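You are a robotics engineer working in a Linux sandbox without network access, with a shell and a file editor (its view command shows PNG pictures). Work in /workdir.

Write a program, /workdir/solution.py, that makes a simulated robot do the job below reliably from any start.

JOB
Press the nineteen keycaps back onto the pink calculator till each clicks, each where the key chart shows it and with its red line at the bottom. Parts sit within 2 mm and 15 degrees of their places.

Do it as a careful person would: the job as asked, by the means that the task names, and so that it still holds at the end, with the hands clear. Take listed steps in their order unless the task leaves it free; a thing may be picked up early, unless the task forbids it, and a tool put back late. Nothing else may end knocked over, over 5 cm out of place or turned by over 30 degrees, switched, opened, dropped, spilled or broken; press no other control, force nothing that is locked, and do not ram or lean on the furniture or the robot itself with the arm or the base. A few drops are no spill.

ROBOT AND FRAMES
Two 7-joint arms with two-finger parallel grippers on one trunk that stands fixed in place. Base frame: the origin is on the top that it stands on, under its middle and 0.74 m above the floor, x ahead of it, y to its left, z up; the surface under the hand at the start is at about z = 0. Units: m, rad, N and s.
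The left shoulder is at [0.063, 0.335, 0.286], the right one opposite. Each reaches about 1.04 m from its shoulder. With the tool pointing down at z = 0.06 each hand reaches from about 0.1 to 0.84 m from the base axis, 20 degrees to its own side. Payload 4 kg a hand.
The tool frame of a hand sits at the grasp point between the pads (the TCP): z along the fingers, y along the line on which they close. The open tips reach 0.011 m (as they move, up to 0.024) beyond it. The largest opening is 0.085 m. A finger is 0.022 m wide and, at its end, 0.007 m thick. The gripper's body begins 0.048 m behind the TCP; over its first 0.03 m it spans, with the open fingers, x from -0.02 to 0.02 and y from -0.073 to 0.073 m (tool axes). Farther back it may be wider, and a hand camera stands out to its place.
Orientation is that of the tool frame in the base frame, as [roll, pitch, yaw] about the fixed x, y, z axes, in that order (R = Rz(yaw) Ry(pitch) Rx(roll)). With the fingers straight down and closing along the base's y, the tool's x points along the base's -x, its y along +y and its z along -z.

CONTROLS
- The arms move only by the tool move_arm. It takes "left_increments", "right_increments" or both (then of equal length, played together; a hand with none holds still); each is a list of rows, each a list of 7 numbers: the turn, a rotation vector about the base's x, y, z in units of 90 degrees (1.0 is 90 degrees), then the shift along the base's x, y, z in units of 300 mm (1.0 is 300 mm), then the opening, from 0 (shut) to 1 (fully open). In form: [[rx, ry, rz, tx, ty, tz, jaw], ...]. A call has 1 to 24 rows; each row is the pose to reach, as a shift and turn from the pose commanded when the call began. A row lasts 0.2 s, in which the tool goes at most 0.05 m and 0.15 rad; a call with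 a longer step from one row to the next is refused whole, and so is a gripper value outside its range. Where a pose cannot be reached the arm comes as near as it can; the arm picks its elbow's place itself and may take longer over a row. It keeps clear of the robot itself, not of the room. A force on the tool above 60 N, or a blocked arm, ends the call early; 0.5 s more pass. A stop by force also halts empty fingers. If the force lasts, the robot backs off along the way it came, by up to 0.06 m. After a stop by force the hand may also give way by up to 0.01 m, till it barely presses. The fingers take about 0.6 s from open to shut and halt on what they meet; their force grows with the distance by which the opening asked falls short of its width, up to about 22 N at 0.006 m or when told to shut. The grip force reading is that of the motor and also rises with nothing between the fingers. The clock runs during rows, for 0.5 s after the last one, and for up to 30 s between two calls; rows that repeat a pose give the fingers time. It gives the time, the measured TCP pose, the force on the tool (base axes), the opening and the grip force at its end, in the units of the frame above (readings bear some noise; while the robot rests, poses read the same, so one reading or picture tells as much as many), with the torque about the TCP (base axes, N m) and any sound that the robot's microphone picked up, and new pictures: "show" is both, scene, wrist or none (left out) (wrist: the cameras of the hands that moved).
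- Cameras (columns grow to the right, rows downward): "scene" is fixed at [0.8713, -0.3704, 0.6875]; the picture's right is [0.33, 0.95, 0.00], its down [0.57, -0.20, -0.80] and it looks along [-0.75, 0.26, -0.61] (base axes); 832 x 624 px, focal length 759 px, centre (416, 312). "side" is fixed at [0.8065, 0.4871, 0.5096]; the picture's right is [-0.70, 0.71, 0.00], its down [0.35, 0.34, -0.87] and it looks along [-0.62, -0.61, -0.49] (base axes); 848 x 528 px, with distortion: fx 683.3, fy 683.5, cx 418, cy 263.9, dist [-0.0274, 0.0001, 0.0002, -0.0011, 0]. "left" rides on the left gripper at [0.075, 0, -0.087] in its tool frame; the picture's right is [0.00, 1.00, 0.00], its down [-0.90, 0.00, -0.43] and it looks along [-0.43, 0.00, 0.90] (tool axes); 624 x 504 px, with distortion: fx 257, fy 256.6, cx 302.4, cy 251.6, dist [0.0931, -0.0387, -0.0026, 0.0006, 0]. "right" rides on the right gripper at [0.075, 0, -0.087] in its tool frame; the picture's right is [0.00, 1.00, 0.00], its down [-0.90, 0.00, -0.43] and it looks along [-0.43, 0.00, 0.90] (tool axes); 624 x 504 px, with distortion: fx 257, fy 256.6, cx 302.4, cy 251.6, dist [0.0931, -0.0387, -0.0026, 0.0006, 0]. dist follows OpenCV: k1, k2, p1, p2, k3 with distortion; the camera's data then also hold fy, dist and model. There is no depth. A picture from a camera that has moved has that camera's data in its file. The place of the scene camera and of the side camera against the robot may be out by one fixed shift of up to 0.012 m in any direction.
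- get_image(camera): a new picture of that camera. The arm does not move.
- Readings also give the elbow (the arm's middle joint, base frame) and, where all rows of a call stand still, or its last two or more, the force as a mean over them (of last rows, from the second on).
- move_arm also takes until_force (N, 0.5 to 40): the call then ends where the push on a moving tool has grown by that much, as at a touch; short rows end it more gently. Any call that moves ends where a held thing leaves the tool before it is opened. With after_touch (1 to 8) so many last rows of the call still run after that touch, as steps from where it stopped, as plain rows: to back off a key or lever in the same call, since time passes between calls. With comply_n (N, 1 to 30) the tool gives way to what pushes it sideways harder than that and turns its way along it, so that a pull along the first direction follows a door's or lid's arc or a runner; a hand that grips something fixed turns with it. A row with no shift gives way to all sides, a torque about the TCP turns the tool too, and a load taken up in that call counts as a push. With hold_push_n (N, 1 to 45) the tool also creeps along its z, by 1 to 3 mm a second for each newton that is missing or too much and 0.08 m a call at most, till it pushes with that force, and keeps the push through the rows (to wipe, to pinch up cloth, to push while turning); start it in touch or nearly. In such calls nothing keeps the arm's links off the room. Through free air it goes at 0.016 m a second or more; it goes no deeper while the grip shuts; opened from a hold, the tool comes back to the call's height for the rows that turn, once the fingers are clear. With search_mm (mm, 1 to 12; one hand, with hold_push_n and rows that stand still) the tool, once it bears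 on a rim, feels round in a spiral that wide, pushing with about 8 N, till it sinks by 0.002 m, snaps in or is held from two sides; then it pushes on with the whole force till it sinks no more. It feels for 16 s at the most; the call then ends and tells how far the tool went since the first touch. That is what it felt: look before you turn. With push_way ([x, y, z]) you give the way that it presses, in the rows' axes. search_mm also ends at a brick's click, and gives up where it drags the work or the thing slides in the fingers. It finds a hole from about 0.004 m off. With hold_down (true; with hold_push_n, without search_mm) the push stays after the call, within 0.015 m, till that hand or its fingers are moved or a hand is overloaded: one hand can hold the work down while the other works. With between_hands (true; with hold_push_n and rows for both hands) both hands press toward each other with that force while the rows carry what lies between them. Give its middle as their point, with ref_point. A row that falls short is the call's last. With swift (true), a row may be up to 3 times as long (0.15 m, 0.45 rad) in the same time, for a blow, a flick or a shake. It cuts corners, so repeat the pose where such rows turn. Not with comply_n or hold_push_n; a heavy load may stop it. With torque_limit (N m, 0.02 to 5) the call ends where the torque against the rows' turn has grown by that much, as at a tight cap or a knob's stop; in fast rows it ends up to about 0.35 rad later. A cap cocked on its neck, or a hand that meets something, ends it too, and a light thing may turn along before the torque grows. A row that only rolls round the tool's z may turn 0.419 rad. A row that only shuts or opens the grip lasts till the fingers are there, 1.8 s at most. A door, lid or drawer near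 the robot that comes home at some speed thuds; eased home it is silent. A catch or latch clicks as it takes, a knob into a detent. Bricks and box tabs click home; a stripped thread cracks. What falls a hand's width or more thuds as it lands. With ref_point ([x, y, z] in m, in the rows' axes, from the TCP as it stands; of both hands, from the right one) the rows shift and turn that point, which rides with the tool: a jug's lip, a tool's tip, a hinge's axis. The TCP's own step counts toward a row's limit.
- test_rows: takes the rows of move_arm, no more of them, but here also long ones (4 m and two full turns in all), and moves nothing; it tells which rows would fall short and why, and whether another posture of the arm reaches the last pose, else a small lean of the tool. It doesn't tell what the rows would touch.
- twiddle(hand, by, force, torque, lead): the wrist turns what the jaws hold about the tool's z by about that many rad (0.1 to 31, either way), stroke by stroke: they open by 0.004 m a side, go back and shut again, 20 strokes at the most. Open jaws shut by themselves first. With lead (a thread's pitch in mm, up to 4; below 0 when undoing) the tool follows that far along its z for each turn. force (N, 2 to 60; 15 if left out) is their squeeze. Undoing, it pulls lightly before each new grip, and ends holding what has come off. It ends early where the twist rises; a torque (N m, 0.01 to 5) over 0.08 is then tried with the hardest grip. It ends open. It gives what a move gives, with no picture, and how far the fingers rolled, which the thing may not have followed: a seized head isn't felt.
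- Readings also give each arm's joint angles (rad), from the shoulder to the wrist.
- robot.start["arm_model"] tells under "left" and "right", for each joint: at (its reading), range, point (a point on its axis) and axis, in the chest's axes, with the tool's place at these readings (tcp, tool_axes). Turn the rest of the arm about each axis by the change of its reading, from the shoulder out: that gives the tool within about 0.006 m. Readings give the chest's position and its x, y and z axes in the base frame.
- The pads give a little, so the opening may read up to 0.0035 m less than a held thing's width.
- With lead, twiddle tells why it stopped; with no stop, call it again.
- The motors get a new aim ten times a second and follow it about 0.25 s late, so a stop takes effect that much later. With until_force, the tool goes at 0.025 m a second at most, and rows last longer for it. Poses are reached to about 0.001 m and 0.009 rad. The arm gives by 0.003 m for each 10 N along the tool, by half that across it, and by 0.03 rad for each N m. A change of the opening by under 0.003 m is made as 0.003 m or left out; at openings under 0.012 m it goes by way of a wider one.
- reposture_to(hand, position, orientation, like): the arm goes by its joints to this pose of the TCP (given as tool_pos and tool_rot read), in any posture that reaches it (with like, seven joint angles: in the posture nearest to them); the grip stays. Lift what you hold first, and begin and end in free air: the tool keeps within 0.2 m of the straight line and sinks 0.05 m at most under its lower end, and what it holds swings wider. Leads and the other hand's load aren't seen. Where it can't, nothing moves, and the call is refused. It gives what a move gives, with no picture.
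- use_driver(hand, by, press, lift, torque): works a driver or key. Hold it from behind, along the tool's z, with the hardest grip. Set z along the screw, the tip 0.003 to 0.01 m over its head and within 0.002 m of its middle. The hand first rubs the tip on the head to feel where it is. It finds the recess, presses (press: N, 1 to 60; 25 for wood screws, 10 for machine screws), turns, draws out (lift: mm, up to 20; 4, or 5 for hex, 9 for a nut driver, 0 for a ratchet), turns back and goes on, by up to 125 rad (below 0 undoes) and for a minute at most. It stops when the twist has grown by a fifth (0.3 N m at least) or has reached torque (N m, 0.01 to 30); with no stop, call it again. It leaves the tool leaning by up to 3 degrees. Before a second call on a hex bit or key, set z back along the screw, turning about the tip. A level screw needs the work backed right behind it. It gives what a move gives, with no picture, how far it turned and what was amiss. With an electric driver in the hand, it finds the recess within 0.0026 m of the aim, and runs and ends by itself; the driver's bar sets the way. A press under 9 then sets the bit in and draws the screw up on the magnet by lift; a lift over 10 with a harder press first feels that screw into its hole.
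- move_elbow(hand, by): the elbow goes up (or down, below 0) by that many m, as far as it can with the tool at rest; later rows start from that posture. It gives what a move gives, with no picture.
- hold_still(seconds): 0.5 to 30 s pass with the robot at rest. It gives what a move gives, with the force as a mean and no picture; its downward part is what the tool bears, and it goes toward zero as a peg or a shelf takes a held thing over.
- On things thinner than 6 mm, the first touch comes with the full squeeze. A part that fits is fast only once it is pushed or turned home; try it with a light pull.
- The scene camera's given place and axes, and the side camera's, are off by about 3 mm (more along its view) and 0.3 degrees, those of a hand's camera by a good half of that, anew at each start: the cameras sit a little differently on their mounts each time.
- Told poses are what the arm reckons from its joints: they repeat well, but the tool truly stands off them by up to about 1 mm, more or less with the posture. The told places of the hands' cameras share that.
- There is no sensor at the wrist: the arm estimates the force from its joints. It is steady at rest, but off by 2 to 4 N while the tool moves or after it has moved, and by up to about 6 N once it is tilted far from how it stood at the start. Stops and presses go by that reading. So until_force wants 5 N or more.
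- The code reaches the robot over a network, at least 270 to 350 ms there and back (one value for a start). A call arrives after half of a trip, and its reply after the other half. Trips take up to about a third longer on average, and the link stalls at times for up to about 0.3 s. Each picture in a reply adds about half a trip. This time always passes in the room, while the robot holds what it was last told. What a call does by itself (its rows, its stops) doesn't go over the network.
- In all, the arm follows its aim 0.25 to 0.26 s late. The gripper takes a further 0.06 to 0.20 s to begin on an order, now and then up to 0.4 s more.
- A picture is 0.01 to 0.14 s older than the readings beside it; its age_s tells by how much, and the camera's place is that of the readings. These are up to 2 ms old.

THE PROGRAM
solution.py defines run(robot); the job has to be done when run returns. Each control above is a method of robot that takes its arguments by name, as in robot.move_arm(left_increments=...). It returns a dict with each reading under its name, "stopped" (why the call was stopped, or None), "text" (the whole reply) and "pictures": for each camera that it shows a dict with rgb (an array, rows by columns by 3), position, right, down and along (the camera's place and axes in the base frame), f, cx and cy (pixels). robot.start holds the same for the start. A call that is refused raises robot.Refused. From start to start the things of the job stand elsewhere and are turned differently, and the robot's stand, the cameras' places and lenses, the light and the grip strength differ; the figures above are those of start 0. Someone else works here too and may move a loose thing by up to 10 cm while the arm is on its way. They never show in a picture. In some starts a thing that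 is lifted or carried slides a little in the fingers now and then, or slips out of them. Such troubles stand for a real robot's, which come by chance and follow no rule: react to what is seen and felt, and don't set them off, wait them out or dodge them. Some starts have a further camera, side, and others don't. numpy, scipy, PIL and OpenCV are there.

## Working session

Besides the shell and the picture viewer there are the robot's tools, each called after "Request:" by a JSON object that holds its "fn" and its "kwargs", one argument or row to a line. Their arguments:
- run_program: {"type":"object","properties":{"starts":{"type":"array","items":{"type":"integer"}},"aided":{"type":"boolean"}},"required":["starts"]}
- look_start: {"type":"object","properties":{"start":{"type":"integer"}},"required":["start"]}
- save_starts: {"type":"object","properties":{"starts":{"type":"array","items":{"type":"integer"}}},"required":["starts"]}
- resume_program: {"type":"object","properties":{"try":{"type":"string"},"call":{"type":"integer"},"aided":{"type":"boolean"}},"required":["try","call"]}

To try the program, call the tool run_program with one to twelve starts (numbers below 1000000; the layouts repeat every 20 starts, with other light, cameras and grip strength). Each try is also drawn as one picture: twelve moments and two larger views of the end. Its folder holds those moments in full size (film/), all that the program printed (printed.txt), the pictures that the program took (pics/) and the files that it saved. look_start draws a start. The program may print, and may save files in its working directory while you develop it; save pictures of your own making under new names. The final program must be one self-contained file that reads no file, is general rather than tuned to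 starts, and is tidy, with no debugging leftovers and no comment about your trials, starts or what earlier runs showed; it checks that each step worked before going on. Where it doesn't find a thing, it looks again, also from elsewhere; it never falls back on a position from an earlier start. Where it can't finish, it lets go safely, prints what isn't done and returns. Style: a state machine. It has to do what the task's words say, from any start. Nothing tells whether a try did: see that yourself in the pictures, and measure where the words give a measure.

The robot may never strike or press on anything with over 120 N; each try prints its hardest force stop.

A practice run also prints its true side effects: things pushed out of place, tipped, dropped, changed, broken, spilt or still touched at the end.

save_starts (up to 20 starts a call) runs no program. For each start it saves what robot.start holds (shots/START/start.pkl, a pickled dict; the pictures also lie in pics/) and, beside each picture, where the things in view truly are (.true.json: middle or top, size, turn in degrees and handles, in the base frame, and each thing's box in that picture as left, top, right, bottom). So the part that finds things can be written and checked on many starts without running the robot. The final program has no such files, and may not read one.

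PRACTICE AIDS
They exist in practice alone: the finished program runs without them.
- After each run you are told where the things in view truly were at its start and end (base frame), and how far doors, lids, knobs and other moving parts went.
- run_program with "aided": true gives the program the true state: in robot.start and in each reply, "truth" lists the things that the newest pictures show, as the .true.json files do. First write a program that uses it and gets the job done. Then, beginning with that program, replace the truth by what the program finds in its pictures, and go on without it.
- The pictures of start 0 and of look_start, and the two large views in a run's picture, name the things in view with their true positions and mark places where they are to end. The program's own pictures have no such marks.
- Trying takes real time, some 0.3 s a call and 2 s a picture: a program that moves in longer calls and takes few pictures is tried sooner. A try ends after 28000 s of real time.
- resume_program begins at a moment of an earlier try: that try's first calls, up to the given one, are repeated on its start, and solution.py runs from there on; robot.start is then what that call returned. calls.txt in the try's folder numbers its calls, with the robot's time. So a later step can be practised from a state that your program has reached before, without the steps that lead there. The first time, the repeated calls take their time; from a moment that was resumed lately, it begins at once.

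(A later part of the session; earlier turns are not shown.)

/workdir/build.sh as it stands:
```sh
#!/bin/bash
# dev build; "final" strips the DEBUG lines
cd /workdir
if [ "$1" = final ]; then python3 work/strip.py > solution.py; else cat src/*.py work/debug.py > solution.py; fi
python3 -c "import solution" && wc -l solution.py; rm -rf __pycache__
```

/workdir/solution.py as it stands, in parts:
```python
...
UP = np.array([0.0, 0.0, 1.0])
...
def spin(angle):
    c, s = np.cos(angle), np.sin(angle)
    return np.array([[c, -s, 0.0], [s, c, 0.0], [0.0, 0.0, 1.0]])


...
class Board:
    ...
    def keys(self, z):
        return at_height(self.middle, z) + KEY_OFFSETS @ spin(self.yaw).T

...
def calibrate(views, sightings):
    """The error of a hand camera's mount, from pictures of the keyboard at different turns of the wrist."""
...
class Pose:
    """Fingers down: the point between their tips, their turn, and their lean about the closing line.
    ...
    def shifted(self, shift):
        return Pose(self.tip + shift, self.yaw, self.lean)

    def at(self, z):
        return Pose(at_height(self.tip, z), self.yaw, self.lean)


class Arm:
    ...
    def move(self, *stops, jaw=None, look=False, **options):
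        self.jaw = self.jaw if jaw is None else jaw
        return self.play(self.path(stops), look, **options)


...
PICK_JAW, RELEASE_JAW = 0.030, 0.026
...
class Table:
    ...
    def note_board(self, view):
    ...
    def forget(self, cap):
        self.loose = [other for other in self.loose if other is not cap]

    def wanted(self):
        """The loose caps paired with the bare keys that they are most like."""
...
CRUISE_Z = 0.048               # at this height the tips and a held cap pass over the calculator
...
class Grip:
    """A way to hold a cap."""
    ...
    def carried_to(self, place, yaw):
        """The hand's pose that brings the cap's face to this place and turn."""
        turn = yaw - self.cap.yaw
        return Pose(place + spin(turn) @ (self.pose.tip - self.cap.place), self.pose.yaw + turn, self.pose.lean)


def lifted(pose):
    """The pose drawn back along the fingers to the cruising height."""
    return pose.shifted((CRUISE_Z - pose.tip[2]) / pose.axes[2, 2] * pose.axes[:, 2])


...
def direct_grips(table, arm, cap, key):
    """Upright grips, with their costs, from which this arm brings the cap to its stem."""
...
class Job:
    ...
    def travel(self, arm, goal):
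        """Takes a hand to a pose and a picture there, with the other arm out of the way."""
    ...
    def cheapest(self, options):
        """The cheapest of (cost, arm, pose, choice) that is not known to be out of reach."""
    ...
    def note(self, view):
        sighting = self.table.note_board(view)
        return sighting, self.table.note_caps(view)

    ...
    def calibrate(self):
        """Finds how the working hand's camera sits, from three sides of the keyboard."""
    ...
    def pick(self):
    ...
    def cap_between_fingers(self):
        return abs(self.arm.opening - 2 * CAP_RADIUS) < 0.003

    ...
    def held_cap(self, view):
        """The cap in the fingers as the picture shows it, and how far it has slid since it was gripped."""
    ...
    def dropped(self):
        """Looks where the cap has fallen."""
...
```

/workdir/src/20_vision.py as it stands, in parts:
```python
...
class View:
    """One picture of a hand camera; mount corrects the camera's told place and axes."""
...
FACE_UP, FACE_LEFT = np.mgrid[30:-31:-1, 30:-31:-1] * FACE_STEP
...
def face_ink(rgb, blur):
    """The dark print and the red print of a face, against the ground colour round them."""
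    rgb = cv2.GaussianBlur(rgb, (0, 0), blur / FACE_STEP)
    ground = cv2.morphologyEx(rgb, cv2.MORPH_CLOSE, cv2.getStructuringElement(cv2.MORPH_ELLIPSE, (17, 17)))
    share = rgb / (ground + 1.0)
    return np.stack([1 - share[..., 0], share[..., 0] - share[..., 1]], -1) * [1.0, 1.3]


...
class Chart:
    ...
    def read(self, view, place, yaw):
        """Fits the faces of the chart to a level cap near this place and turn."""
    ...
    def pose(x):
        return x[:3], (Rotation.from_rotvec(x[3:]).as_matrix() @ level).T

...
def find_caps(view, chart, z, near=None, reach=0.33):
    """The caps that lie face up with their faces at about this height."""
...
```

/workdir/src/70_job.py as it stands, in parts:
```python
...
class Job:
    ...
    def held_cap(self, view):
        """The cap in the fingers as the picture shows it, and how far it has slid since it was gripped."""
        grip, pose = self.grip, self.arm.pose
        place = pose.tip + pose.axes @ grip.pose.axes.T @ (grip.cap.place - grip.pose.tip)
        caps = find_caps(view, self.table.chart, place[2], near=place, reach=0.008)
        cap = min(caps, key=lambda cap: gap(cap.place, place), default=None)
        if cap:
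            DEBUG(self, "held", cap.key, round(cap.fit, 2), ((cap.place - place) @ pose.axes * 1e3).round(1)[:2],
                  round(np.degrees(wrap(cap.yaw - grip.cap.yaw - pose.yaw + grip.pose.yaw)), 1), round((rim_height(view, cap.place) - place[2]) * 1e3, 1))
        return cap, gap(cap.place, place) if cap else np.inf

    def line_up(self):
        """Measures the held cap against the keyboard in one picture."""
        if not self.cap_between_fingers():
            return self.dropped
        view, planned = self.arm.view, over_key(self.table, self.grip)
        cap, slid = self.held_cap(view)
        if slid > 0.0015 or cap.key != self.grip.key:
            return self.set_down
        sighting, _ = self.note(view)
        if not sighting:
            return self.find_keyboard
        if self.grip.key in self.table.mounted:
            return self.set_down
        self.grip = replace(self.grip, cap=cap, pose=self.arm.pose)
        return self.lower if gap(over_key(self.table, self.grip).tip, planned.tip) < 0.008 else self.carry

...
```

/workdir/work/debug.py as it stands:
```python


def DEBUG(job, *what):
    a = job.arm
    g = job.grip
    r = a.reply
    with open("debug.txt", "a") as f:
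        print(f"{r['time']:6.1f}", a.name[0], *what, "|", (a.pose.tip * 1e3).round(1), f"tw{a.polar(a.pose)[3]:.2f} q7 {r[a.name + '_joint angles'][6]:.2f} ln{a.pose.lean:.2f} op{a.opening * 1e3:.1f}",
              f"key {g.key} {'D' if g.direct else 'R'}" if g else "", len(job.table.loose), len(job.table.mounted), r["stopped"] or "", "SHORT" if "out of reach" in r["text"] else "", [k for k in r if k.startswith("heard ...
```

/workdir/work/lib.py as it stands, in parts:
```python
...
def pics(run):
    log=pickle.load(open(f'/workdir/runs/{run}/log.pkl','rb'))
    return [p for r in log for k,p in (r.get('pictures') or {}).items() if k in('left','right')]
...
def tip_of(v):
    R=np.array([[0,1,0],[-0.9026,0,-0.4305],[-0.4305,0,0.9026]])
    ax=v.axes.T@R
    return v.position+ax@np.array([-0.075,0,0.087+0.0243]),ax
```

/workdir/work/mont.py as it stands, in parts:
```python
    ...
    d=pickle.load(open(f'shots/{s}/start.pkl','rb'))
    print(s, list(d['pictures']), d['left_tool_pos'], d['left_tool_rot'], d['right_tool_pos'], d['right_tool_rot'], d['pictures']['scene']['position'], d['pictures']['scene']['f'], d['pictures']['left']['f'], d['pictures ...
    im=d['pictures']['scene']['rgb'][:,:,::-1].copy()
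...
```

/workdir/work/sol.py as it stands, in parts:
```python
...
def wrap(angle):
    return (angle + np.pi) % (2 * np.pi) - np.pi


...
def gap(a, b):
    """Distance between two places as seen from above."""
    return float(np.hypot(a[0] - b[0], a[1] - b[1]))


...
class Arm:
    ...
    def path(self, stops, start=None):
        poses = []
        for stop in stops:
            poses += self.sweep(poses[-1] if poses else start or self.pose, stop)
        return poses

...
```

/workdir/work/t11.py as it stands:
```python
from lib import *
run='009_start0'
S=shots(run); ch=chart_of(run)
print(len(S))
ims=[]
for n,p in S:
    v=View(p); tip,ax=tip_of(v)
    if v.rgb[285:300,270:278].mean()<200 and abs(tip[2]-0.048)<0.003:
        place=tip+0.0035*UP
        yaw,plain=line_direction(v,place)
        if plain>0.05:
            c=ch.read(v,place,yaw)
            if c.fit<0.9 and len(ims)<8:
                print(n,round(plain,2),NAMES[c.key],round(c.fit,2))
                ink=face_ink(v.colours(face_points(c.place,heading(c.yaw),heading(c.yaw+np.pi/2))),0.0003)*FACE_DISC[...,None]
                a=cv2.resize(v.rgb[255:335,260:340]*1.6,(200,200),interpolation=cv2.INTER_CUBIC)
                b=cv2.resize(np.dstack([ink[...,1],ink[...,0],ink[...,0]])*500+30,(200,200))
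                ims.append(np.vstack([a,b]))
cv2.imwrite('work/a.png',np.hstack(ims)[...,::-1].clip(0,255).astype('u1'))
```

View /workdir/work/a.png

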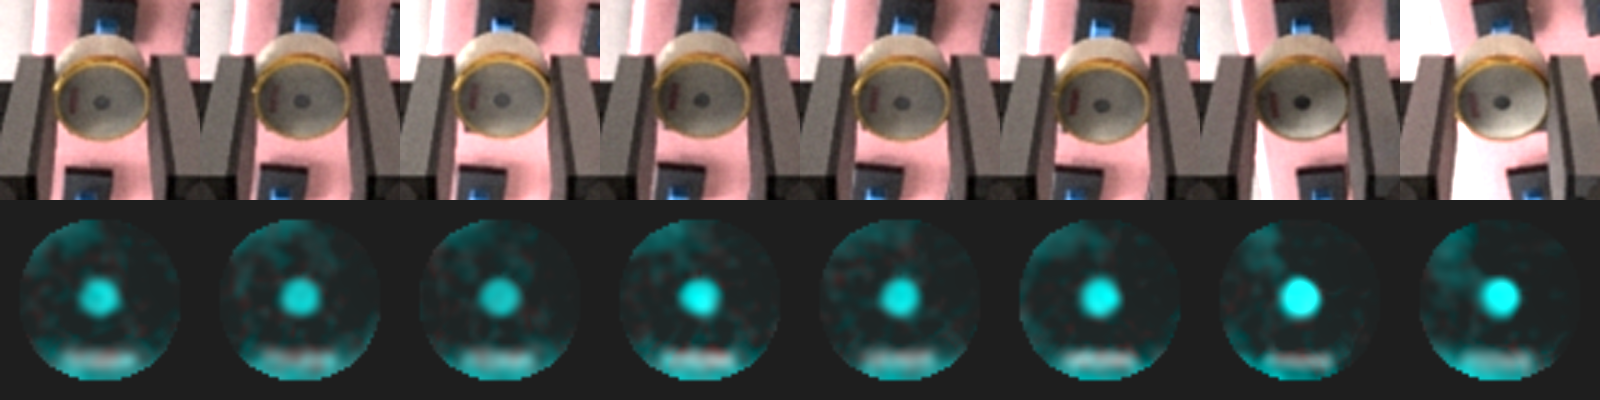

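```bash
cd /workdir; python3 - <<'E'
s=open('src/20_vision.py').read()
s=s.replace('''    ground = cv2.morphologyEx(rgb, cv2.MORPH_CLOSE, cv2.getStructuringElement(cv2.MORPH_ELLIPSE, (17, 17)))
''','''    inside = rgb * (np.hypot(FACE_UP, FACE_LEFT) < 0.0078)[..., None]
    ground = cv2.morphologyEx(np.pad(inside, ((8, 8), (8, 8), (0, 0))), cv2.MORPH_CLOSE,
                              cv2.getStructuringElement(cv2.MORPH_ELLIPSE, (17, 17)))[8:-8, 8:-8]
''')
open('src/20_vision.py','w').write(s)
s=open('src/70_job.py').read()
old=s[s.index('        caps = find_caps(view, self.table.chart, place[2], near=place'):s.index('    def line_up')]
new='''        cap = self.table.chart.read(view, place, grip.cap.yaw + pose.yaw - grip.pose.yaw)
        DEBUG(self, "held", cap.key, round(cap.fit, 2), ((cap.place - place) @ pose.axes * 1e3).round(1)[:2],
              round(np.degrees(wrap(cap.yaw - grip.cap.yaw - pose.yaw + grip.pose.yaw)), 1))
        return cap, gap(cap.place, place) if cap.fits[grip.key] > max(0.7, cap.fit - 0.025) else np.inf

'''
s=s.replace(old,new).replace("if slid > 0.0015 or cap.key != self.grip.key:","if slid > 0.0015:")
open('src/70_job.py','w').write(s)
E
python3 work/t11.py; python3 - <<'E'
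import sys; sys.path.insert(0,'/workdir/work')
from lib import *
for r in ('006_start11','006_start15','002_start0'):
    V=[View(p) for p in pics(r)]; c2=max([c for c in map(find_chart,V) if c and c.whole],key=lambda c:c.detail)
    C=[c for v in V for c in find_caps(v,c2,0.011)]
    good=[c for c in C if c.detail>1000]
    print(r,len(C),len(good),np.percentile([c.fit for c in good],[0,5,50]).round(3),np.percentile([c.fit-np.sort(c.fits)[-2] for c in good],[0,5,20,50]).round(3))
E
./build.sh
```

```text
121
247_right 0.08 . 0.89
291_right 0.13 . 0.36
307_right 0.25 2 0.26
314_right 0.26 0 0.56
409_right 0.11 = 0.56
006_start11 136 61 [0.8   0.903 0.982] [0.031 0.053 0.073 0.181]
006_start15 131 47 [0.91  0.957 0.977] [0.039 0.046 0.072 0.155]
002_start0 108 63 [0.811 0.949 0.976] [0.036 0.049 0.069 0.171]
1242 solution.py
```

Request:
{"fn": "run_program", "kwargs": {
  "starts": [1,2,3,4]
}}

```text
start 1: the program ran to its end; ended at 582 s after 372 calls; force stops 0; side effects: none; picture: runs/010_start1/film.png
truly, at the start (base frame, m): desk calculator middle [0.23, 0.03, 0.018], turned -90.0 degrees; keycap middle [0.162, -0.097, 0.006], turned 173.0 degrees; keycap middle [0.228, 0.15, 0.006], turned -122.0 degrees; keycap middle [0.277, 0.222, 0.006], turned -91.0 degrees; keycap middle [0.283, -0.086, 0.006], turned -140.0 degrees; keycap middle [0.239, 0.294, 0.006], turned 102.0 degrees; keycap middle [0.166, 0.158, 0.006], turned -109.0 degrees; keycap middle [0.198, 0.345, 0.006], turned -44.0 degrees; keycap middle [0.169, -0.168, 0.006], turned -48.0 degrees; keycap middle [0.275, 0.15, 0.006], turned 88.0 degrees; keycap middle [0.316, 0.189, 0.006], turned -90.0 degrees; keycap middle [0.155, 0.231, 0.006], turned -92.0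 degrees; keycap middle [0.165, -0.216, 0.006], turned -57.0 degrees; keycap middle [0.232, 0.23, 0.006], turned -86.0 degrees; keycap middle [0.273, -0.183, 0.006], turned 53.0 degrees; keycap middle [0.272, -0.136, 0.006], turned -110.0 degrees
truly, at the end (base frame, m): desk calculator middle [0.23, 0.03, 0.018], turned -90.0 degrees; keycap middle [0.249, 0.057, 0.026], turned -89.0 degrees; keycap middle [0.249, 0.03, 0.026], turned -91.0 degrees; keycap middle [0.249, 0.003, 0.026], turned -91.0 degrees; keycap middle [0.249, -0.024, 0.026], turned -85.0 degrees; keycap middle [0.222, 0.084, 0.026], turned -90.0 degrees; keycap middle [0.222, 0.057, 0.026], turned -90.0 degrees; keycap middle [0.222, 0.03, 0.026], turned -92.0 degrees; keycap middle [0.222, 0.003, 0.026], turned -91.0 degrees; keycap middle [0.222, -0.024, 0.026], turned -85.0 degrees; keycap middle [0.195, 0.084, 0.026], turned -88.0 degrees; keycap middle [0.195, 0.057, 0.026], turned -87.0 degrees; keycap middle [0.195, 0.03, 0.026], turned -96.0 degrees; keycap middle [0.195, 0.003, 0.026], turned -90.0 degrees; keycap middle [0.195, -0.024, 0.026], turned -90.0 degrees; keycap middle [0.168, 0.084, 0.026], turned -90.0 degrees
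All caps have clicked home.

start 2: the program ran to its end; ended at 816 s after 533 calls; force stops 0; side effects: none; picture: runs/010_start2/film.png
truly, at the start (base frame, m): desk calculator middle [0.196, 0.021, 0.018], turned -92.0 degrees; keycap middle [0.163, -0.092, 0.006], turned -106.0 degrees; keycap middle [0.231, 0.128, 0.006], turned -121.0 degrees; keycap middle [0.176, 0.19, 0.006], turned -83.0 degrees; keycap middle [0.287, -0.088, 0.006], turned -89.0 degrees; keycap middle [0.157, 0.255, 0.006], turned -131.0 degrees; keycap middle [0.168, 0.147, 0.006], turned -90.0 degrees; keycap middle [0.157, 0.375, 0.006], turned -65.0 degrees; keycap middle [0.162, -0.154, 0.006], turned 89.0 degrees; keycap middle [0.287, 0.16, 0.006], turned -72.0 degrees; keycap middle [0.272, 0.209, 0.006], turned 3.0 degrees; keycap middle [0.213, 0.189, 0.006], turned -87.0 degrees; keycap middle [0.173, -0.208, 0.006], turned -58.0 degrees; keycap middle [0.314, 0.321, 0.006], turned -93.0 degrees; keycap middle [0.295, -0.219, 0.006], turned -113.0 degrees; keycap middle [0.228, -0.091, 0.006], turned -107.0 degrees
truly, at the end (base frame, m): desk calculator middle [0.196, 0.021, 0.018], turned -92.0 degrees; keycap middle [0.216, 0.048, 0.026], turned -90.0 degrees; keycap middle [0.215, 0.021, 0.026], turned -94.0 degrees; keycap middle [0.168, -0.089, 0.006], turned 175.0 degrees; keycap middle [0.213, -0.033, 0.026], turned -95.0 degrees; keycap middle [0.19, 0.076, 0.026], turned -91.0 degrees; keycap middle [0.189, 0.049, 0.026], turned -94.0 degrees; keycap middle [0.188, 0.022, 0.026], turned -92.0 degrees; keycap middle [0.187, -0.005, 0.026], turned -91.0 degrees; keycap middle [0.186, -0.032, 0.026], turned -93.0 degrees; keycap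 middle [0.157, 0.077, 0.027], turned -168.0 degrees; keycap middle [0.162, 0.05, 0.026], turned -98.0 degrees; keycap middle [0.161, 0.023, 0.026], turned -92.0 degrees; keycap middle [0.16, -0.004, 0.026], turned -90.0 degrees; keycap middle [0.166, -0.09, 0.017], turned -24.0 degrees; keycap middle [0.136, 0.078, 0.026], turned -90.0 degrees
Not done: row 1 key 4, row 3 key 1, row 3 key 5

start 3: the program ran to its end; ended at 353 s after 224 calls; force stops 0; side effects: keycap is still touched; picture: runs/010_start3/film.png
truly, at the start (base frame, m): desk calculator middle [0.23, 0.03, 0.018], turned -90.0 degrees; keycap middle [0.175, -0.079, 0.006], turned -100.0 degrees; keycap middle [0.234, 0.148, 0.006], turned -113.0 degrees; keycap middle [0.266, 0.244, 0.006], turned -79.0 degrees; keycap middle [0.286, -0.094, 0.006], turned 175.0 degrees; keycap middle [0.247, 0.286, 0.006], turned -88.0 degrees; keycap middle [0.172, 0.169, 0.006], turned -116.0 degrees; keycap middle [0.193, 0.405, 0.006], turned -59.0 degrees; keycap middle [0.18, -0.125, 0.006], turned -69.0 degrees; keycap middle [0.285, 0.133, 0.006], turned -71.0 degrees; keycap middle [0.29, 0.184, 0.006], turned -12.0 degrees; keycap middle [0.182, 0.244, 0.006], turned -87.0 degrees; keycap middle [0.188, -0.174, 0.006], turned -20.0 degrees; keycap middle [0.286, 0.377, 0.006], turned 115.0 degrees; keycap middle [0.306, -0.195, 0.006], turned -63.0 degrees; keycap middle [0.223, -0.098, 0.006], turned -120.0 degrees
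truly, at the end (base frame, m): desk calculator middle [0.164, 0.015, 0.018], turned -89.0 degrees; keycap middle [0.183, 0.042, 0.026], turned -90.0 degrees; keycap middle [0.183, 0.015, 0.026], turned -89.0 degrees; keycap middle [0.183, -0.012, 0.026], turned -88.0 degrees; keycap middle [0.184, -0.039, 0.026], turned -90.0 degrees; keycap middle [0.156, 0.069, 0.026], turned -90.0 degrees; keycap middle [0.156, 0.042, 0.026], turned -90.0 degrees; keycap middle [0.193, 0.405, 0.006], turned -59.0 degrees; keycap middle [0.156, -0.012, 0.026], turned -90.0 degrees; keycap middle [0.157, -0.039, 0.026], turned -89.0 degrees; keycap middle [0.129, 0.069, 0.026], turned -83.0 degrees; keycap middle [0.129, 0.042, 0.026], turned -89.0 degrees; keycap middle [0.129, 0.015, 0.026], turned -89.0 degrees; keycap middle [0.286, 0.377, 0.006], turned 115.0 degrees; keycap middle [0.306, -0.195, 0.006], turned -63.0 degrees; keycap middle [0.408, -0.572, 0.334], turned 150.0 degrees
Not done: row 2 key 3, row 3 key 4, row 3 key 5, row 4 key 1, row 4 key 2, row 4 key 3, row 4 key 4, row 4 key 5

start 4: the program ran to its end; ended at 541 s after 363 calls; force stops 0; side effects: none; picture: runs/010_start4/film.png
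truly, at the start (base frame, m): desk calculator middle [0.213, 0.029, 0.018], turned -91.0 degrees; keycap middle [0.175, -0.097, 0.006], turned -99.0 degrees; keycap middle [0.27, 0.184, 0.006], turned -133.0 degrees; keycap middle [0.177, 0.25, 0.006], turned -98.0 degrees; keycap middle [0.292, -0.08, 0.006], turned -92.0 degrees; keycap middle [0.236, 0.324, 0.006], turned -157.0 degrees; keycap middle [0.16, 0.157, 0.006], turned -141.0 degrees; keycap middle [0.179, 0.357, 0.006], turned -107.0 degrees; keycap middle [0.177, -0.176, 0.006], turned -54.0 degrees; keycap middle [0.212, 0.148, 0.006], turned 25.0 degrees; keycap middle [0.316, 0.203, 0.006], turned -140.0 degrees; keycap middle [0.201, 0.188, 0.006], turned -79.0 degrees; keycap middle [0.183, -0.221, 0.006], turned 7.0 degrees; keycap middle [0.233, 0.278, 0.006], turned -100.0 degrees; keycap middle [0.329, -0.191, 0.006], turned -119.0 degrees; keycap middle [0.232, -0.083, 0.006], turned 63.0 degrees
truly, at the end (base frame, m): desk calculator middle [0.212, 0.029, 0.018], turned -91.0 degrees; keycap middle [0.232, 0.055, 0.026], turned -91.0 degrees; keycap middle [0.231, 0.028, 0.026], turned -91.0 degrees; keycap middle [0.231, 0.001, 0.026], turned -90.0 degrees; keycap middle [0.23, -0.026, 0.026], turned -92.0 degrees; keycap middle [0.206, 0.083, 0.026], turned -91.0 degrees; keycap middle [0.205, 0.056, 0.026], turned -95.0 degrees; keycap middle [0.204, 0.029, 0.026], turned -91.0 degrees; keycap middle [0.204, 0.002, 0.026], turned -93.0 degrees; keycap middle [0.203, -0.025, 0.026], turned -91.0 degrees; keycap middle [0.179, 0.084, 0.026], turned -89.0 degrees; keycap middle [0.178, 0.057, 0.026], turned -90.0 degrees; keycap middle [0.177, 0.03, 0.026], turned -86.0 degrees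; keycap middle [0.177, 0.003, 0.026], turned -92.0 degrees; keycap middle [0.176, -0.024, 0.026], turned -98.0 degrees; keycap middle [0.152, 0.084, 0.026], turned -92.0 degrees
All caps have clicked home.
```

```bash
cd /workdir; cat > work/odd.py <<'E'
import sys,re,glob
# prints non-routine lines of debug.txt
NEXT={'survey':['read_chart'],'read_chart':['find_keyboard'],'find_keyboard':['choose'],'calibrate':['choose'],'choose':['approach','calibrate','inspect'],'approach':['pick'],'pick':['carry'],'carry':['line_up'],'line_up':['lower'],'lower':['press'],'press':['choose']}
def odd(path,maxn=60):
    prev=None;out=[];last=None
    for l in open(path):
        l=l.rstrip(); w=l.split(); tag=w[2]
        show=False
        if w[3]=='|':
            if prev and tag not in NEXT.get(prev,[]): show=True; l=l.replace(tag,prev+'>'+tag,1)
            if prev in('search',) or tag=='search': show=prev=='choose' and last!='search'; 
            if prev=='set_down' and tag=='choose': show=False
            if tag!='choose': last=tag
            prev=tag
        elif tag=='held':
            m=re.match(r'.*held (\S+) (\S+) \[\s*(\S+)\s+(\S+)\s*\] (\S+)',l); f,x,y,a=map(float,m.groups()[1:])
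            show=f<0.85 or max(abs(x),abs(y))>0.95 or abs(a)>5
        elif tag=='miss':
            m=re.findall(r'-?\d+\.\d*',l.split('|')[0].split('miss')[1]); show=not m or max(abs(float(x)) for x in m)>1.1
        elif tag=='press': show='0.005 True' not in l
        elif tag=='mount': show='mount 3 [' not in l
        elif tag=='final':
            T=eval(l.split('final')[1].split('|')[0]); l=f"{w[0]} final n={len(T)} wrong={[t for t in T if t[0]!=t[1]]} maxoff={max(t[2] for t in T)} maxturn={max(abs(t[3]) for t in T)}"; show=True
        else: show=True
        if show or 'SHORT' in l: out.append(re.sub(r' +',' ',re.sub(r'q7 \S+ |ln-?0.0[01] ','',l))[:170])
    print('==',path.split('/')[-2],len(out))
    print('\n'.join(out[:maxn]))
n=int(sys.argv[2]) if len(sys.argv)>2 else 40
for p in sorted(glob.glob(f'/workdir/runs/{sys.argv[1]}*/debug.txt')): odd(p,n)
E
python3 work/odd.py 010 45
```

```text
== 010_start1 18
 98.3 l pick>approach | [160. -97.9 48.6] tw5.54 op30.0 key 1 D 18 2
 100.0 l approach>choose | [161.2 -98.5 48.1] tw5.53 op30.0 18 2
 228.9 l held 9 0.99 [1. 0.4] 0.1 | [220.6 -25.2 48. ] tw1.45 op19.9 key 9 D 12 7
 258.6 l held 14 0.94 [-1. -0.2] 0.2 | [194. -26.7 47.8] tw5.54 op19.9 key 14 D 11 8
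 410.2 r held 3 0.98 [1. 0.3] -0.3 | [249.2 2.2 48.2] tw5.75 op19.6 key 3 D 5 14
 489.7 r barred right [0.198 0.345 0.048] 1.24 0.0 | [221.9 83.5 47.9] tw0.94 op0.0 key 7 D 2 18
 489.7 r approach>choose | [221.9 83.5 47.9] tw0.94 op0.0 key 7 D 2 18
 489.7 r barred right [0.198 0.345 0.048] 1.77 0.0 | [221.9 83.5 47.9] tw0.94 op0.0 key 7 D 2 18
 489.7 r approach>choose | [221.9 83.5 47.9] tw0.94 op0.0 key 7 D 2 18
 489.7 r barred right [0.198 0.345 0.048] 3.34 0.0 | [221.9 83.5 47.9] tw0.94 op0.0 key 7 D 2 18
 489.7 r approach>choose | [221.9 83.5 47.9] tw0.94 op0.0 key 7 D 2 18
 489.7 r barred right [0.198 0.345 0.048] 3.86 0.0 | [221.9 83.5 47.9] tw0.94 op0.0 key 7 D 2 18
 489.7 r approach>choose | [221.9 83.5 47.9] tw0.94 op0.0 key 7 D 2 18
 489.7 r barred right [0.198 0.345 0.048] 2.29 0.0 | [221.9 83.5 47.9] tw0.94 op0.0 key 7 R 2 18
 489.7 r approach>choose | [221.9 83.5 47.9] tw0.94 op0.0 key 7 R 2 18
 501.5 r pick>set_down | [107.5 -67.1 48.3] tw1.48 ln-0.25 op19.6 key 1 R 1 18
 543.9 r pick>set_down | [203.3 335.7 48.1] tw3.87 ln0.25 op19.6 key 7 R 0 19
575.3 final n=20 wrong=[] maxoff=0.2 maxturn=6
== 010_start2 61
 49.9 l mount 2 [-0.9 0.5 0.5 3.2 0.9 0.3] | [167.7 72.7 80. ] tw2.85 op30.4 key 15 D 19 1
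 121.7 l carry>set_down | [177.1 -86. 47.9] tw4.03 op0.0 key 8 D 15 4 stopped in row 11 (left hand): the held thing left the tool; the commanded pose is now the measured 
 121.7 l set_down>dropped | [177.1 -86. 47.9] tw4.03 op0.0 key 8 D 15 4 stopped in row 11 (left hand): the held thing left the tool; the commanded pose is now the measure
 124.8 l dropped>choose | [129.7 -58.8 90.4] tw4.02 op30.0 key 8 D 16 4
 270.9 l lower>carry | [131.6 -29.5 48.9] tw4.30 op19.8 key 19 D 9 10
 288.2 l barred right [ 0.215 -0.006 0.08 ] 4.53 0.0 | [409.7 570.9 330.8] tw4.31 op0.0 key 6 D 9 11
 288.2 l mount 0 None | [409.7 570.9 330.8] tw4.31 op0.0 key 6 D 9 11
 288.2 l calibrate>find_keyboard | [409.7 570.9 330.8] tw4.31 op0.0 key 6 D 9 11
 301.4 l barred right [ 0.215 -0.006 0.08 ] 4.53 0.0 | [410.2 570.7 330.5] tw3.30 op30.0 key 6 D 9 11
 301.4 l mount 0 None | [410.2 570.7 330.5] tw3.30 op30.0 key 6 D 9 11
 301.4 l calibrate>find_keyboard | [410.2 570.7 330.5] tw3.30 op30.0 key 6 D 9 11
 329.8 r held 6 0.98 [-0.9 -1. ] -0.2 | [190.1 47.6 48.1] tw0.80 op19.8 key 6 D 8 11
 369.7 r held 5 0.97 [-0.3 -1. ] 0.4 | [187.1 76.5 47.5] tw1.76 op20.1 key 5 D 6 13
 372.6 r miss [1.3 0.4] | [191.9 75.3 31.9] tw1.76 op20.1 key 5 D 6 13
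 390.1 r held 3 0.97 [-0.3 -1.7] 1.5 | [215.4 -5.8 47.8] tw2.90 op19.8 key 3 D 5 14
 390.1 r line_up>set_down | [215.4 -5.8 47.8] tw2.90 op19.8 key 3 D 5 14
 407.7 r held 6 0.64 [ 0.3 -0.3] 1.3 | [212.4 -3.8 48.3] tw2.90 op19.8 key 3 D 5 14
 407.7 r line_up>set_down | [212.4 -3.8 48.3] tw2.90 op19.8 key 3 D 5 14
 425.1 r held 6 0.64 [ 0.7 -0.2] -2.2 | [212.5 -3.6 48.1] tw2.91 op19.8 key 3 D 5 14
 425.1 r line_up>set_down | [212.5 -3.6 48.1] tw2.91 op19.8 key 3 D 5 14
 443.0 r held 3 0.97 [ 0.7 -1.5] 1.1 | [212.4 -2.6 47.8] tw2.91 op19.8 key 3 D 5 14
 443.0 r line_up>set_down | [212.4 -2.6 47.8] tw2.91 op19.8 key 3 D 5 14
 458.7 r carry>set_down | [226.4 -90.8 48.3] tw3.21 op19.8 key 3 D 5 14
 475.4 r held 6 0.65 [ 0.6 -0.1] -2.5 | [211.8 -2.5 47.6] tw2.92 op19.8 key 3 D 5 14
 475.4 r line_up>set_down | [211.8 -2.5 47.6] tw2.92 op19.8 key 3 D 5 14
 493.5 r held 6 0.66 [ 0.1 -0.2] 4.8 | [212.2 -3.8 48.2] tw2.94 op19.8 key 3 D 5 14
 493.5 r line_up>set_down | [212.2 -3.8 48.2] tw2.94 op19.8 key 3 D 5 14
 495.6 r set_down>dropped | [227.3 -93.1 48.1] tw3.22 op0.0 key 3 D 5 14 stopped in row 4 (right hand): the held thing left the tool; the commanded pose is now the measur
 498.9 r dropped>choose | [ 199.6 -141. 89.9] tw3.24 op30.0 key 3 D 5 14
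 512.1 r held 10 0.96 [-1.3 -1.2] -0.0 | [161.9 79.2 48.1] tw1.45 op20.1 key 10 D 4 14
 512.1 r line_up>set_down | [161.9 79.2 48.1] tw1.45 op20.1 key 10 D 4 14
 533.5 r held 10 0.96 [-1. -0.9] -0.2 | [161.3 79.8 48.1] tw1.47 op20.1 key 10 D 4 14
 541.9 r press 0.005 False | [164.8 80.5 35.7] tw1.48 op0.0 key 10 D 4 14
 542.9 r press>inspect | [163.4 77.3 47.8] tw1.48 op0.0 key 10 D 4 14
545.4 final n=12 wrong=[] maxoff=0.9 maxturn=6
 545.4 r inspect>choose | [147.1 70.7 80.3] tw0.73 op30.0 key 10 D 4 14
 559.1 r held 13 0.98 [-0.3 -1.1] 0.4 | [159.9 -4.1 47.5] tw1.34 op20.1 key 13 D 3 14
 578.7 r pick>set_down | [ 243.4 -199.4 48.3] tw1.19 ln0.45 op20.1 key 18 R 2 15
 627.4 l pick>set_down | [174.2 392.1 48.4] tw3.44 ln-0.55 op20.1 key 7 R 1 16
 649.1 l pick>set_down | [ 292.8 -199. 48.8] tw2.73 ln0.45 op20.1 key 14 R 0 16
 662.7 l choose>search | [ 208.9 -102.2 47.4] tw4.90 ln0.45 op30.4 0 16
 678.4 l held 18 0.57 [-0.4 -0.7] -0.3 | [155.8 -29.9 47.7] tw4.04 op20.1 key 14 D 0 16
 678.4 l line_up>set_down | [155.8 -29.9 47.7] tw4.04 op20.1 key 14 D 0 16
 687.1 l choose>search | [161.9 -93.9 48. ] tw5.27 op30.0 0 16
 687.1 l barred left [ 0.245 -0.33 0.14 ] 4.45 0.0 | [161.9 -93.9 48. ] tw5.27 op30.0 0 16
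== 010_start3 8
 62.4 l mount 3 None | [158.5 22.4 80.2] tw4.54 op29.7 key 10 D 19 1
 71.3 l mount 2 [-0.4 0.6 0.1 5.4 2.9 1.1] | [193.3 18.4 80. ] tw1.25 op29.7 key 9 D 19 1
 174.0 l held 10 0.93 [-1.1 -0.7] 0.2 | [127.6 69.4 48.3] tw4.68 op19.6 key 10 D 14 5
 228.1 l mount 0 None | [182.8 42.5 48.5] tw2.95 op0.0 key 6 D 12 8
 228.1 l calibrate>find_keyboard | [182.8 42.5 48.5] tw2.95 op0.0 key 6 D 12 8
 232.7 l mount 0 None | [157. 71.4 100. ] tw2.80 op29.9 key 6 D 12 8
 232.7 l calibrate>find_keyboard | [157. 71.4 100. ] tw2.80 op29.9 key 6 D 12 8
 347.5 r pick>set_down | [221.6 -98.7 48.6] tw3.74 op19.6 key 15 R 7 12
== 010_start4 7
 301.9 r held 9 0.99 [-1.1 0.1] 0.2 | [202.5 -25.8 47.8] tw2.58 op19.4 key 9 D 8 11
 417.0 r barred right [0.178 0.357 0.048] 2.0 0.0 | [204.9 82. 48.2] tw4.87 op0.0 key 7 D 3 17
 417.0 r approach>choose | [204.9 82. 48.2] tw4.87 op0.0 key 7 D 3 17
 427.2 r pick>set_down | [ 323.3 -181.5 48.4] tw4.71 ln-0.25 op19.4 key 14 R 2 17
 464.7 r pick>set_down | [ 234.9 -210.9 47.6] tw4.09 ln-0.25 op20.2 key 18 R 1 18
 504.3 r pick>set_down | [189.9 353.4 47.2] tw1.49 ln-0.25 op20.2 key 7 R 0 19
534.2 final n=20 wrong=[] maxoff=0.4 maxturn=7
```

```bash
cd /workdir; cat >> work/lib.py <<'E'
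def pic_at(run,t):
    """the last picture taken at or before robot time t (pictures are numbered by step, calls.txt by call)"""
    calls=[l.split() for l in open(f'/workdir/runs/{run}/calls.txt')]
    return calls
E
sed -n 395,402p runs/010_start2/calls.txt; wc -l runs/010_start2/calls.txt; ls runs/010_start2/pics | tail -4; cat runs/010_start2/pics/$(ls runs/010_start2/pics | grep json | tail -1); grep -c test_rows runs/010_start2/calls.txt; sed -n '/^ 5[34][0-9]/p' runs/010_start2/debug.txt | cut -c1-130
```

```text
395 573.5 s move_arm
396 576.1 s move_arm
397 577.5 s move_arm
398 578.7 s move_arm
399 578.9 s test_rows
400 580.3 s move_arm
401 583.2 s move_arm
402 584.6 s move_arm
533 runs/010_start2/calls.txt
583_right.json
583_right.png
585_right.json
585_right.png
{"position": [0.1821, 0.007, 0.1913], "right": [-0.8662, -0.4996, -0.0026], "down": [-0.4523, 0.7819, 0.4289], "along": [-0.2122, 0.3728, -0.9033], "f": 257.0, "cx": 302.4, "cy": 251.6, "fy": 256.6, "dist": [0.0931, -0.0387, -0.0026, 0.0006, 0], "model": "radial", "age_s": 0.039}127
 533.5 r line_up | [161.3  79.8  48.1] tw1.47 q7 -1.64 ln0.00 op20.1 key 10 D 4 14   
 533.5 r held 10 0.96 [-1.  -0.9] -0.2 | [161.3  79.8  48.1] tw1.47 q7 -1.64 ln0.00 op20.1 key 10 D 4 14   
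 533.5 r lower | [161.3  79.8  48.1] tw1.47 q7 -1.64 ln0.00 op20.1 key 10 D 4 14   
 536.7 r held 10 0.96 [-0.1 -0.1] 0.0 | [164.   76.3  31.6] tw1.48 q7 -1.63 ln0.00 op20.1 key 10 D 4 14   
 536.7 r miss [0.4 0. ] | [164.   76.3  31.6] tw1.48 q7 -1.63 ln0.00 op20.1 key 10 D 4 14   
 538.5 r press | [164.   76.2  31.6] tw1.48 q7 -1.63 ln0.00 op26.2 key 10 D 4 14   
 541.9 r press 0.005 False | [164.8  80.5  35.7] tw1.48 q7 -1.63 ln0.00 op0.0 key 10 D 4 14   
 542.9 r inspect | [163.4  77.3  47.8] tw1.48 q7 -1.63 ln0.00 op0.0 key 10 D 4 14   
 545.4 r final [(0, 0, 0.7, -1), (1, 1, 0.5, 2), (2, 2, 0.3, -2), (5, 5, 0.8, 3), (6, 6, 0.5, -1), (8, 8, 0.3, 2), (9, 9, 0.7, 0),
 545.4 r choose | [147.1  70.7  80.3] tw0.73 q7 -2.23 ln-0.00 op30.0 key 10 D 4 14   
 545.4 r approach | [147.1  70.7  80.3] tw0.73 q7 -2.23 ln-0.00 op30.0 key 13 D 4 14   
 549.8 r pick | [316.6 325.5  47.3] tw1.41 q7 -1.69 ln-0.00 op30.0 key 13 D 4 14   
```

```bash
cd /workdir; cat >> work/lib.py <<'E'
def names(run):
    return [os.path.basename(f)[:-4] for f in sorted(glob.glob(f'/workdir/runs/{run}/pics/*.png'),key=lambda f:int(os.path.basename(f).split('_')[0])) if f.endswith(('left.png','right.png')) and not os.path.basename(f).startswith('000')]
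def near_pics(run,xyz,tol=1.0):
    out=[]
    for n in names(run):
        p=json.load(open(f'/workdir/runs/{run}/pics/{n}.json')); p['rgb']=np.zeros((2,2,3))
        if np.linalg.norm(tip_of(View(p))[0]*1e3-xyz)<tol: out.append(n)
    return out
def sheet(run,ns,box=None,scale=1,cols=3,out='/workdir/work/a.png',gain=1.0):
    ims=[]
    for n in ns:
        if isinstance(n,int): n=names(run)[n-1]
        im=cv2.imread(f'/workdir/runs/{run}/pics/{n}.png')
        if box: im=im[box[1]:box[3],box[0]:box[2]]
        im=cv2.resize((im*gain).clip(0,255).astype('u1'),None,fx=scale,fy=scale,interpolation=cv2.INTER_CUBIC)
        cv2.putText(im,n,(3,14),0,0.5,(0,0,255),1); ims.append(im)
    while len(ims)%cols: ims.append(ims[0]*0)
    cv2.imwrite(out,np.vstack([np.hstack(ims[i:i+cols]) for i in range(0,len(ims),cols)]))
E
python3 - <<'E'
import sys; sys.path.insert(0,'/workdir/work')
from lib import *
r='010_start2'
ns=[near_pics(r,p,1.2) for p in ([161.3,79.8,48.1],[164,76.3,31.6],[147.1,70.7,80.3],[227.3,-93.1,48.1],[199.6,-141,89.9],[129.7,-58.8,90.4])]
print(ns)
sheet(r,[n[-1] for n in ns],box=(60,40,560,380),scale=1.1)
E
```

```text
[['400_right', '414_right'], ['416_right'], ['423_right'], ['378_right', '389_right', '390_right'], ['392_right'], ['106_left']]
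```

View /workdir/work/a.png

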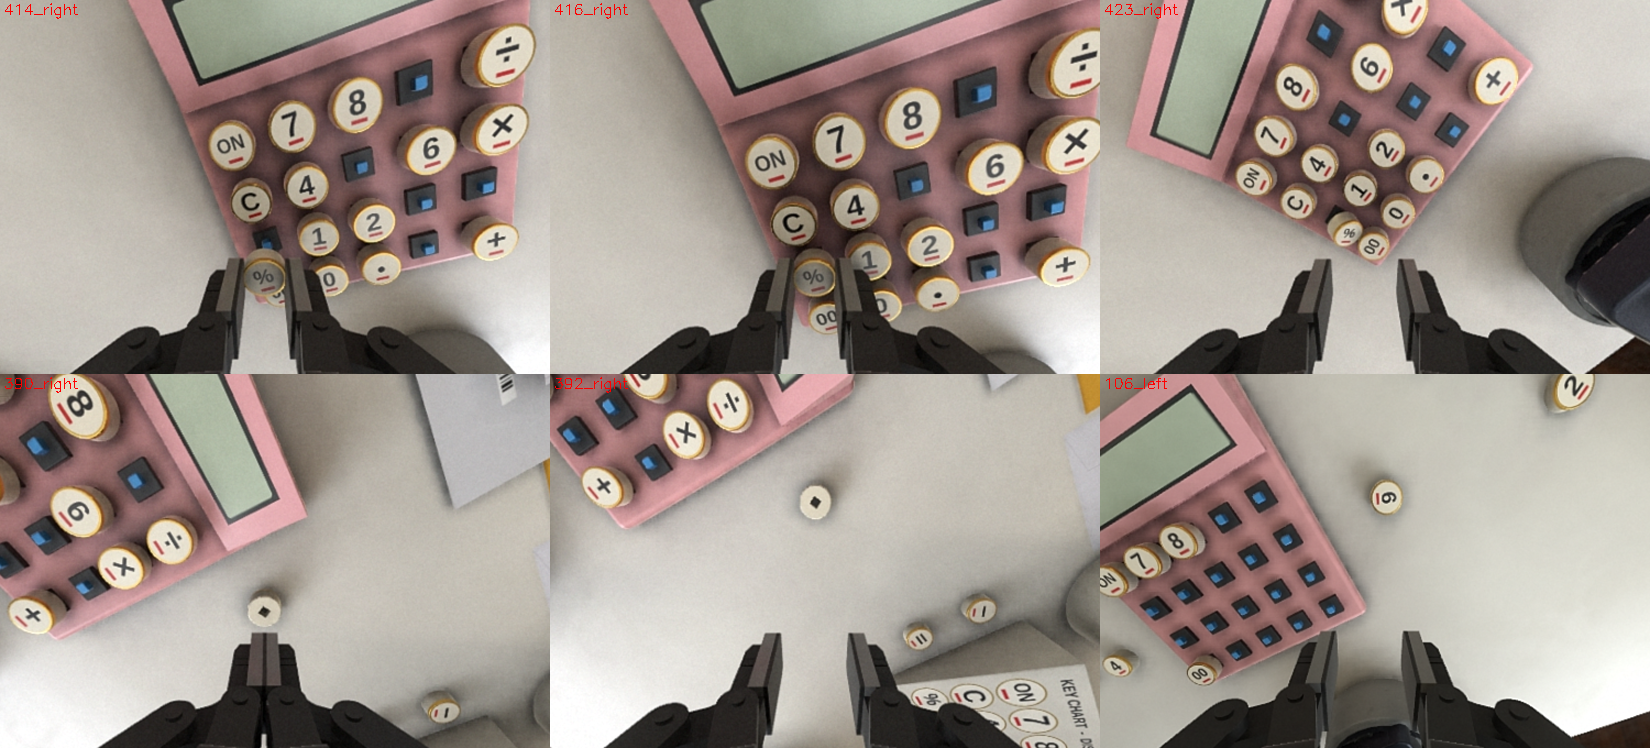

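```bash
cd /workdir
python3 - <<'E'
s=open('work/debug.py').read()
s=s.replace('''f"{r['time']:6.1f}", a.name[0], *what, "|",''','''f"{r['time']:6.1f}", a.name[0], *what, "|", f"#{PICS[0]}",''')
s+='''

PICS = [0]
_run = run


def run(robot):
    class Counted:
        start, Refused = robot.start, robot.Refused

        def __getattr__(self, name):
            def call(**kw):
                r = getattr(robot, name)(**kw)
                PICS[0] += len(r.get("pictures") or {})
                if name == "test_rows" and "every row is in reach" not in r["text"]:
                    with open("debug.txt", "a") as f:
                        print("   0.0 - test", r["text"].split("(", 1)[-1][:110], "|", file=f)
                return r
            return call
    _run(Counted())
'''
open('work/debug.py','w').write(s)
E
cat > work/exp2.py <<'E'

class Exp(Job):
    def setup(self):
        state=self.survey
        while state.__name__!='choose': state=state()
        self.L=self.arms[1]; self.grip=Grip(self.L,None,0,None,True); self.calibrate()
    def take(self,depth,skip=()):
        for _ in range(6):
            g=self.cheapest((c,self.L,lifted(g.pose),g) for cap,key in self.table.wanted() if key not in skip for c,g in direct_grips(self.table,self.L,cap,key))
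            if not self.travel(self.L,lifted(g.pose)): continue
            self.table.forget(g.cap); self.note(self.L.view)
            c=[c for c in self.table.loose if gap(c.place,g.cap.place)<0.014]
            if not c: continue
            self.grip=replace(g,cap=c[0],pose=Pose(c[0].place-depth*UP,g.pose.yaw))
            if self.pick().__name__=='carry': return
    def slips(self):
        L=self.L; done=[]
        for i in range(34):
            self.take(0.0085,done[-3:]); g=self.grip; done.append(g.key)
            a=lifted(g.pose)
            L.move(Pose(a.tip+[0.04,0.08*np.sign(a.tip[1]),0],a.yaw),Pose(a.tip+[0.08,0.0,0],a.yaw),a,look=True)
            DEBUG(self,'carried')
            if not self.cap_between_fingers(): self.dropped(); continue
            self.held_cap(L.view)
            L.move(g.pose.shifted(0.0003*UP),until_force=6); DEBUG(self,'down'); L.move(L.pose,jaw=PICK_JAW); self.holding=False; L.move(a)
            self.table.loose.append(g.cap)
    def releases(self):
        L=self.L; T=self.table; keys=[12,4,15,19,2]; key=keys.pop(0); self.take(0.0035)
        for face,dx,dy in [(35,0,0),(35,.7,0),(35,0,.7),(35,1.2,0),(35,0,1.2),(35,.85,.85),(34,1.2,0),(34,0,1.2),(34,1.7,0),(34,0,1.7),(34,1.2,1.2),(36,0,0),(36,.7,0),(36,0,.7),(35,1.7,0),(35,0,1.7),(35,1.2,1.2),(36,1.2,0),(36,0,1.2),(35,2.2,0),(37,0,0),(37,.7,.0),(34,2.2,0),(37,0,1.2)]:
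            true=self.grip.key
            goal=self.grip.carried_to(T.board.keys(face*1e-3)[key],T.board.yaw)
            self.travel(L,goal.at(CRUISE_Z)); cap,_=self.held_cap(L.view); T.note_board(L.view); self.grip=replace(self.grip,cap=cap,pose=L.pose)
            goal=self.grip.carried_to(T.board.keys(face*1e-3)[key]+spin(T.board.yaw)@[dx*1e-3,dy*1e-3,0],T.board.yaw)
            L.move(goal.shifted(0.007*UP)); L.move(goal,look=True); cap,_=self.held_cap(L.view); k=T.board.keys(0)[key]
            before=((cap.place-k)@spin(T.board.yaw)*1e3).round(1)
            L.move(goal,jaw=RELEASE_JAW); self.holding=False; L.move(goal.at(CRUISE_Z),look=True,jaw=RELEASE_JAW)
            T.note_board(L.view); k=T.board.keys(0.0321)[key]
            c=T.chart.read(L.view,k,T.board.yaw)
            ok=c.fit>0.85 and gap(c.place,k)<0.0015
            DEBUG(self,'REL',face,dx,dy,'before',before,'after',((c.place-k)@spin(T.board.yaw)*1e3).round(1)[:2],round(c.fit,2),round(np.degrees(wrap(c.yaw-T.board.yaw))),ok)
            T.mounted={0}
            if ok:
                p=Pose(c.place-0.0035*UP,goal.yaw); L.move(p,p,jaw=PICK_JAW); L.move(p,jaw=0); self.grip=replace(self.grip,cap=c,pose=L.pose); self.holding=True; L.move(p.at(CRUISE_Z))
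            elif keys: key=keys.pop(0); self.take(0.0035)
            else: break

def _run(robot):
    e=Exp(robot); e.setup()
    (e.releases if abs(robot.start['left_tool_pos'][1]+0.0136)<0.002 else e.slips)()
E
cat src/*.py work/debug.py work/exp2.py > solution.py; python3 -c "import solution"
```

```text
(no output)
```

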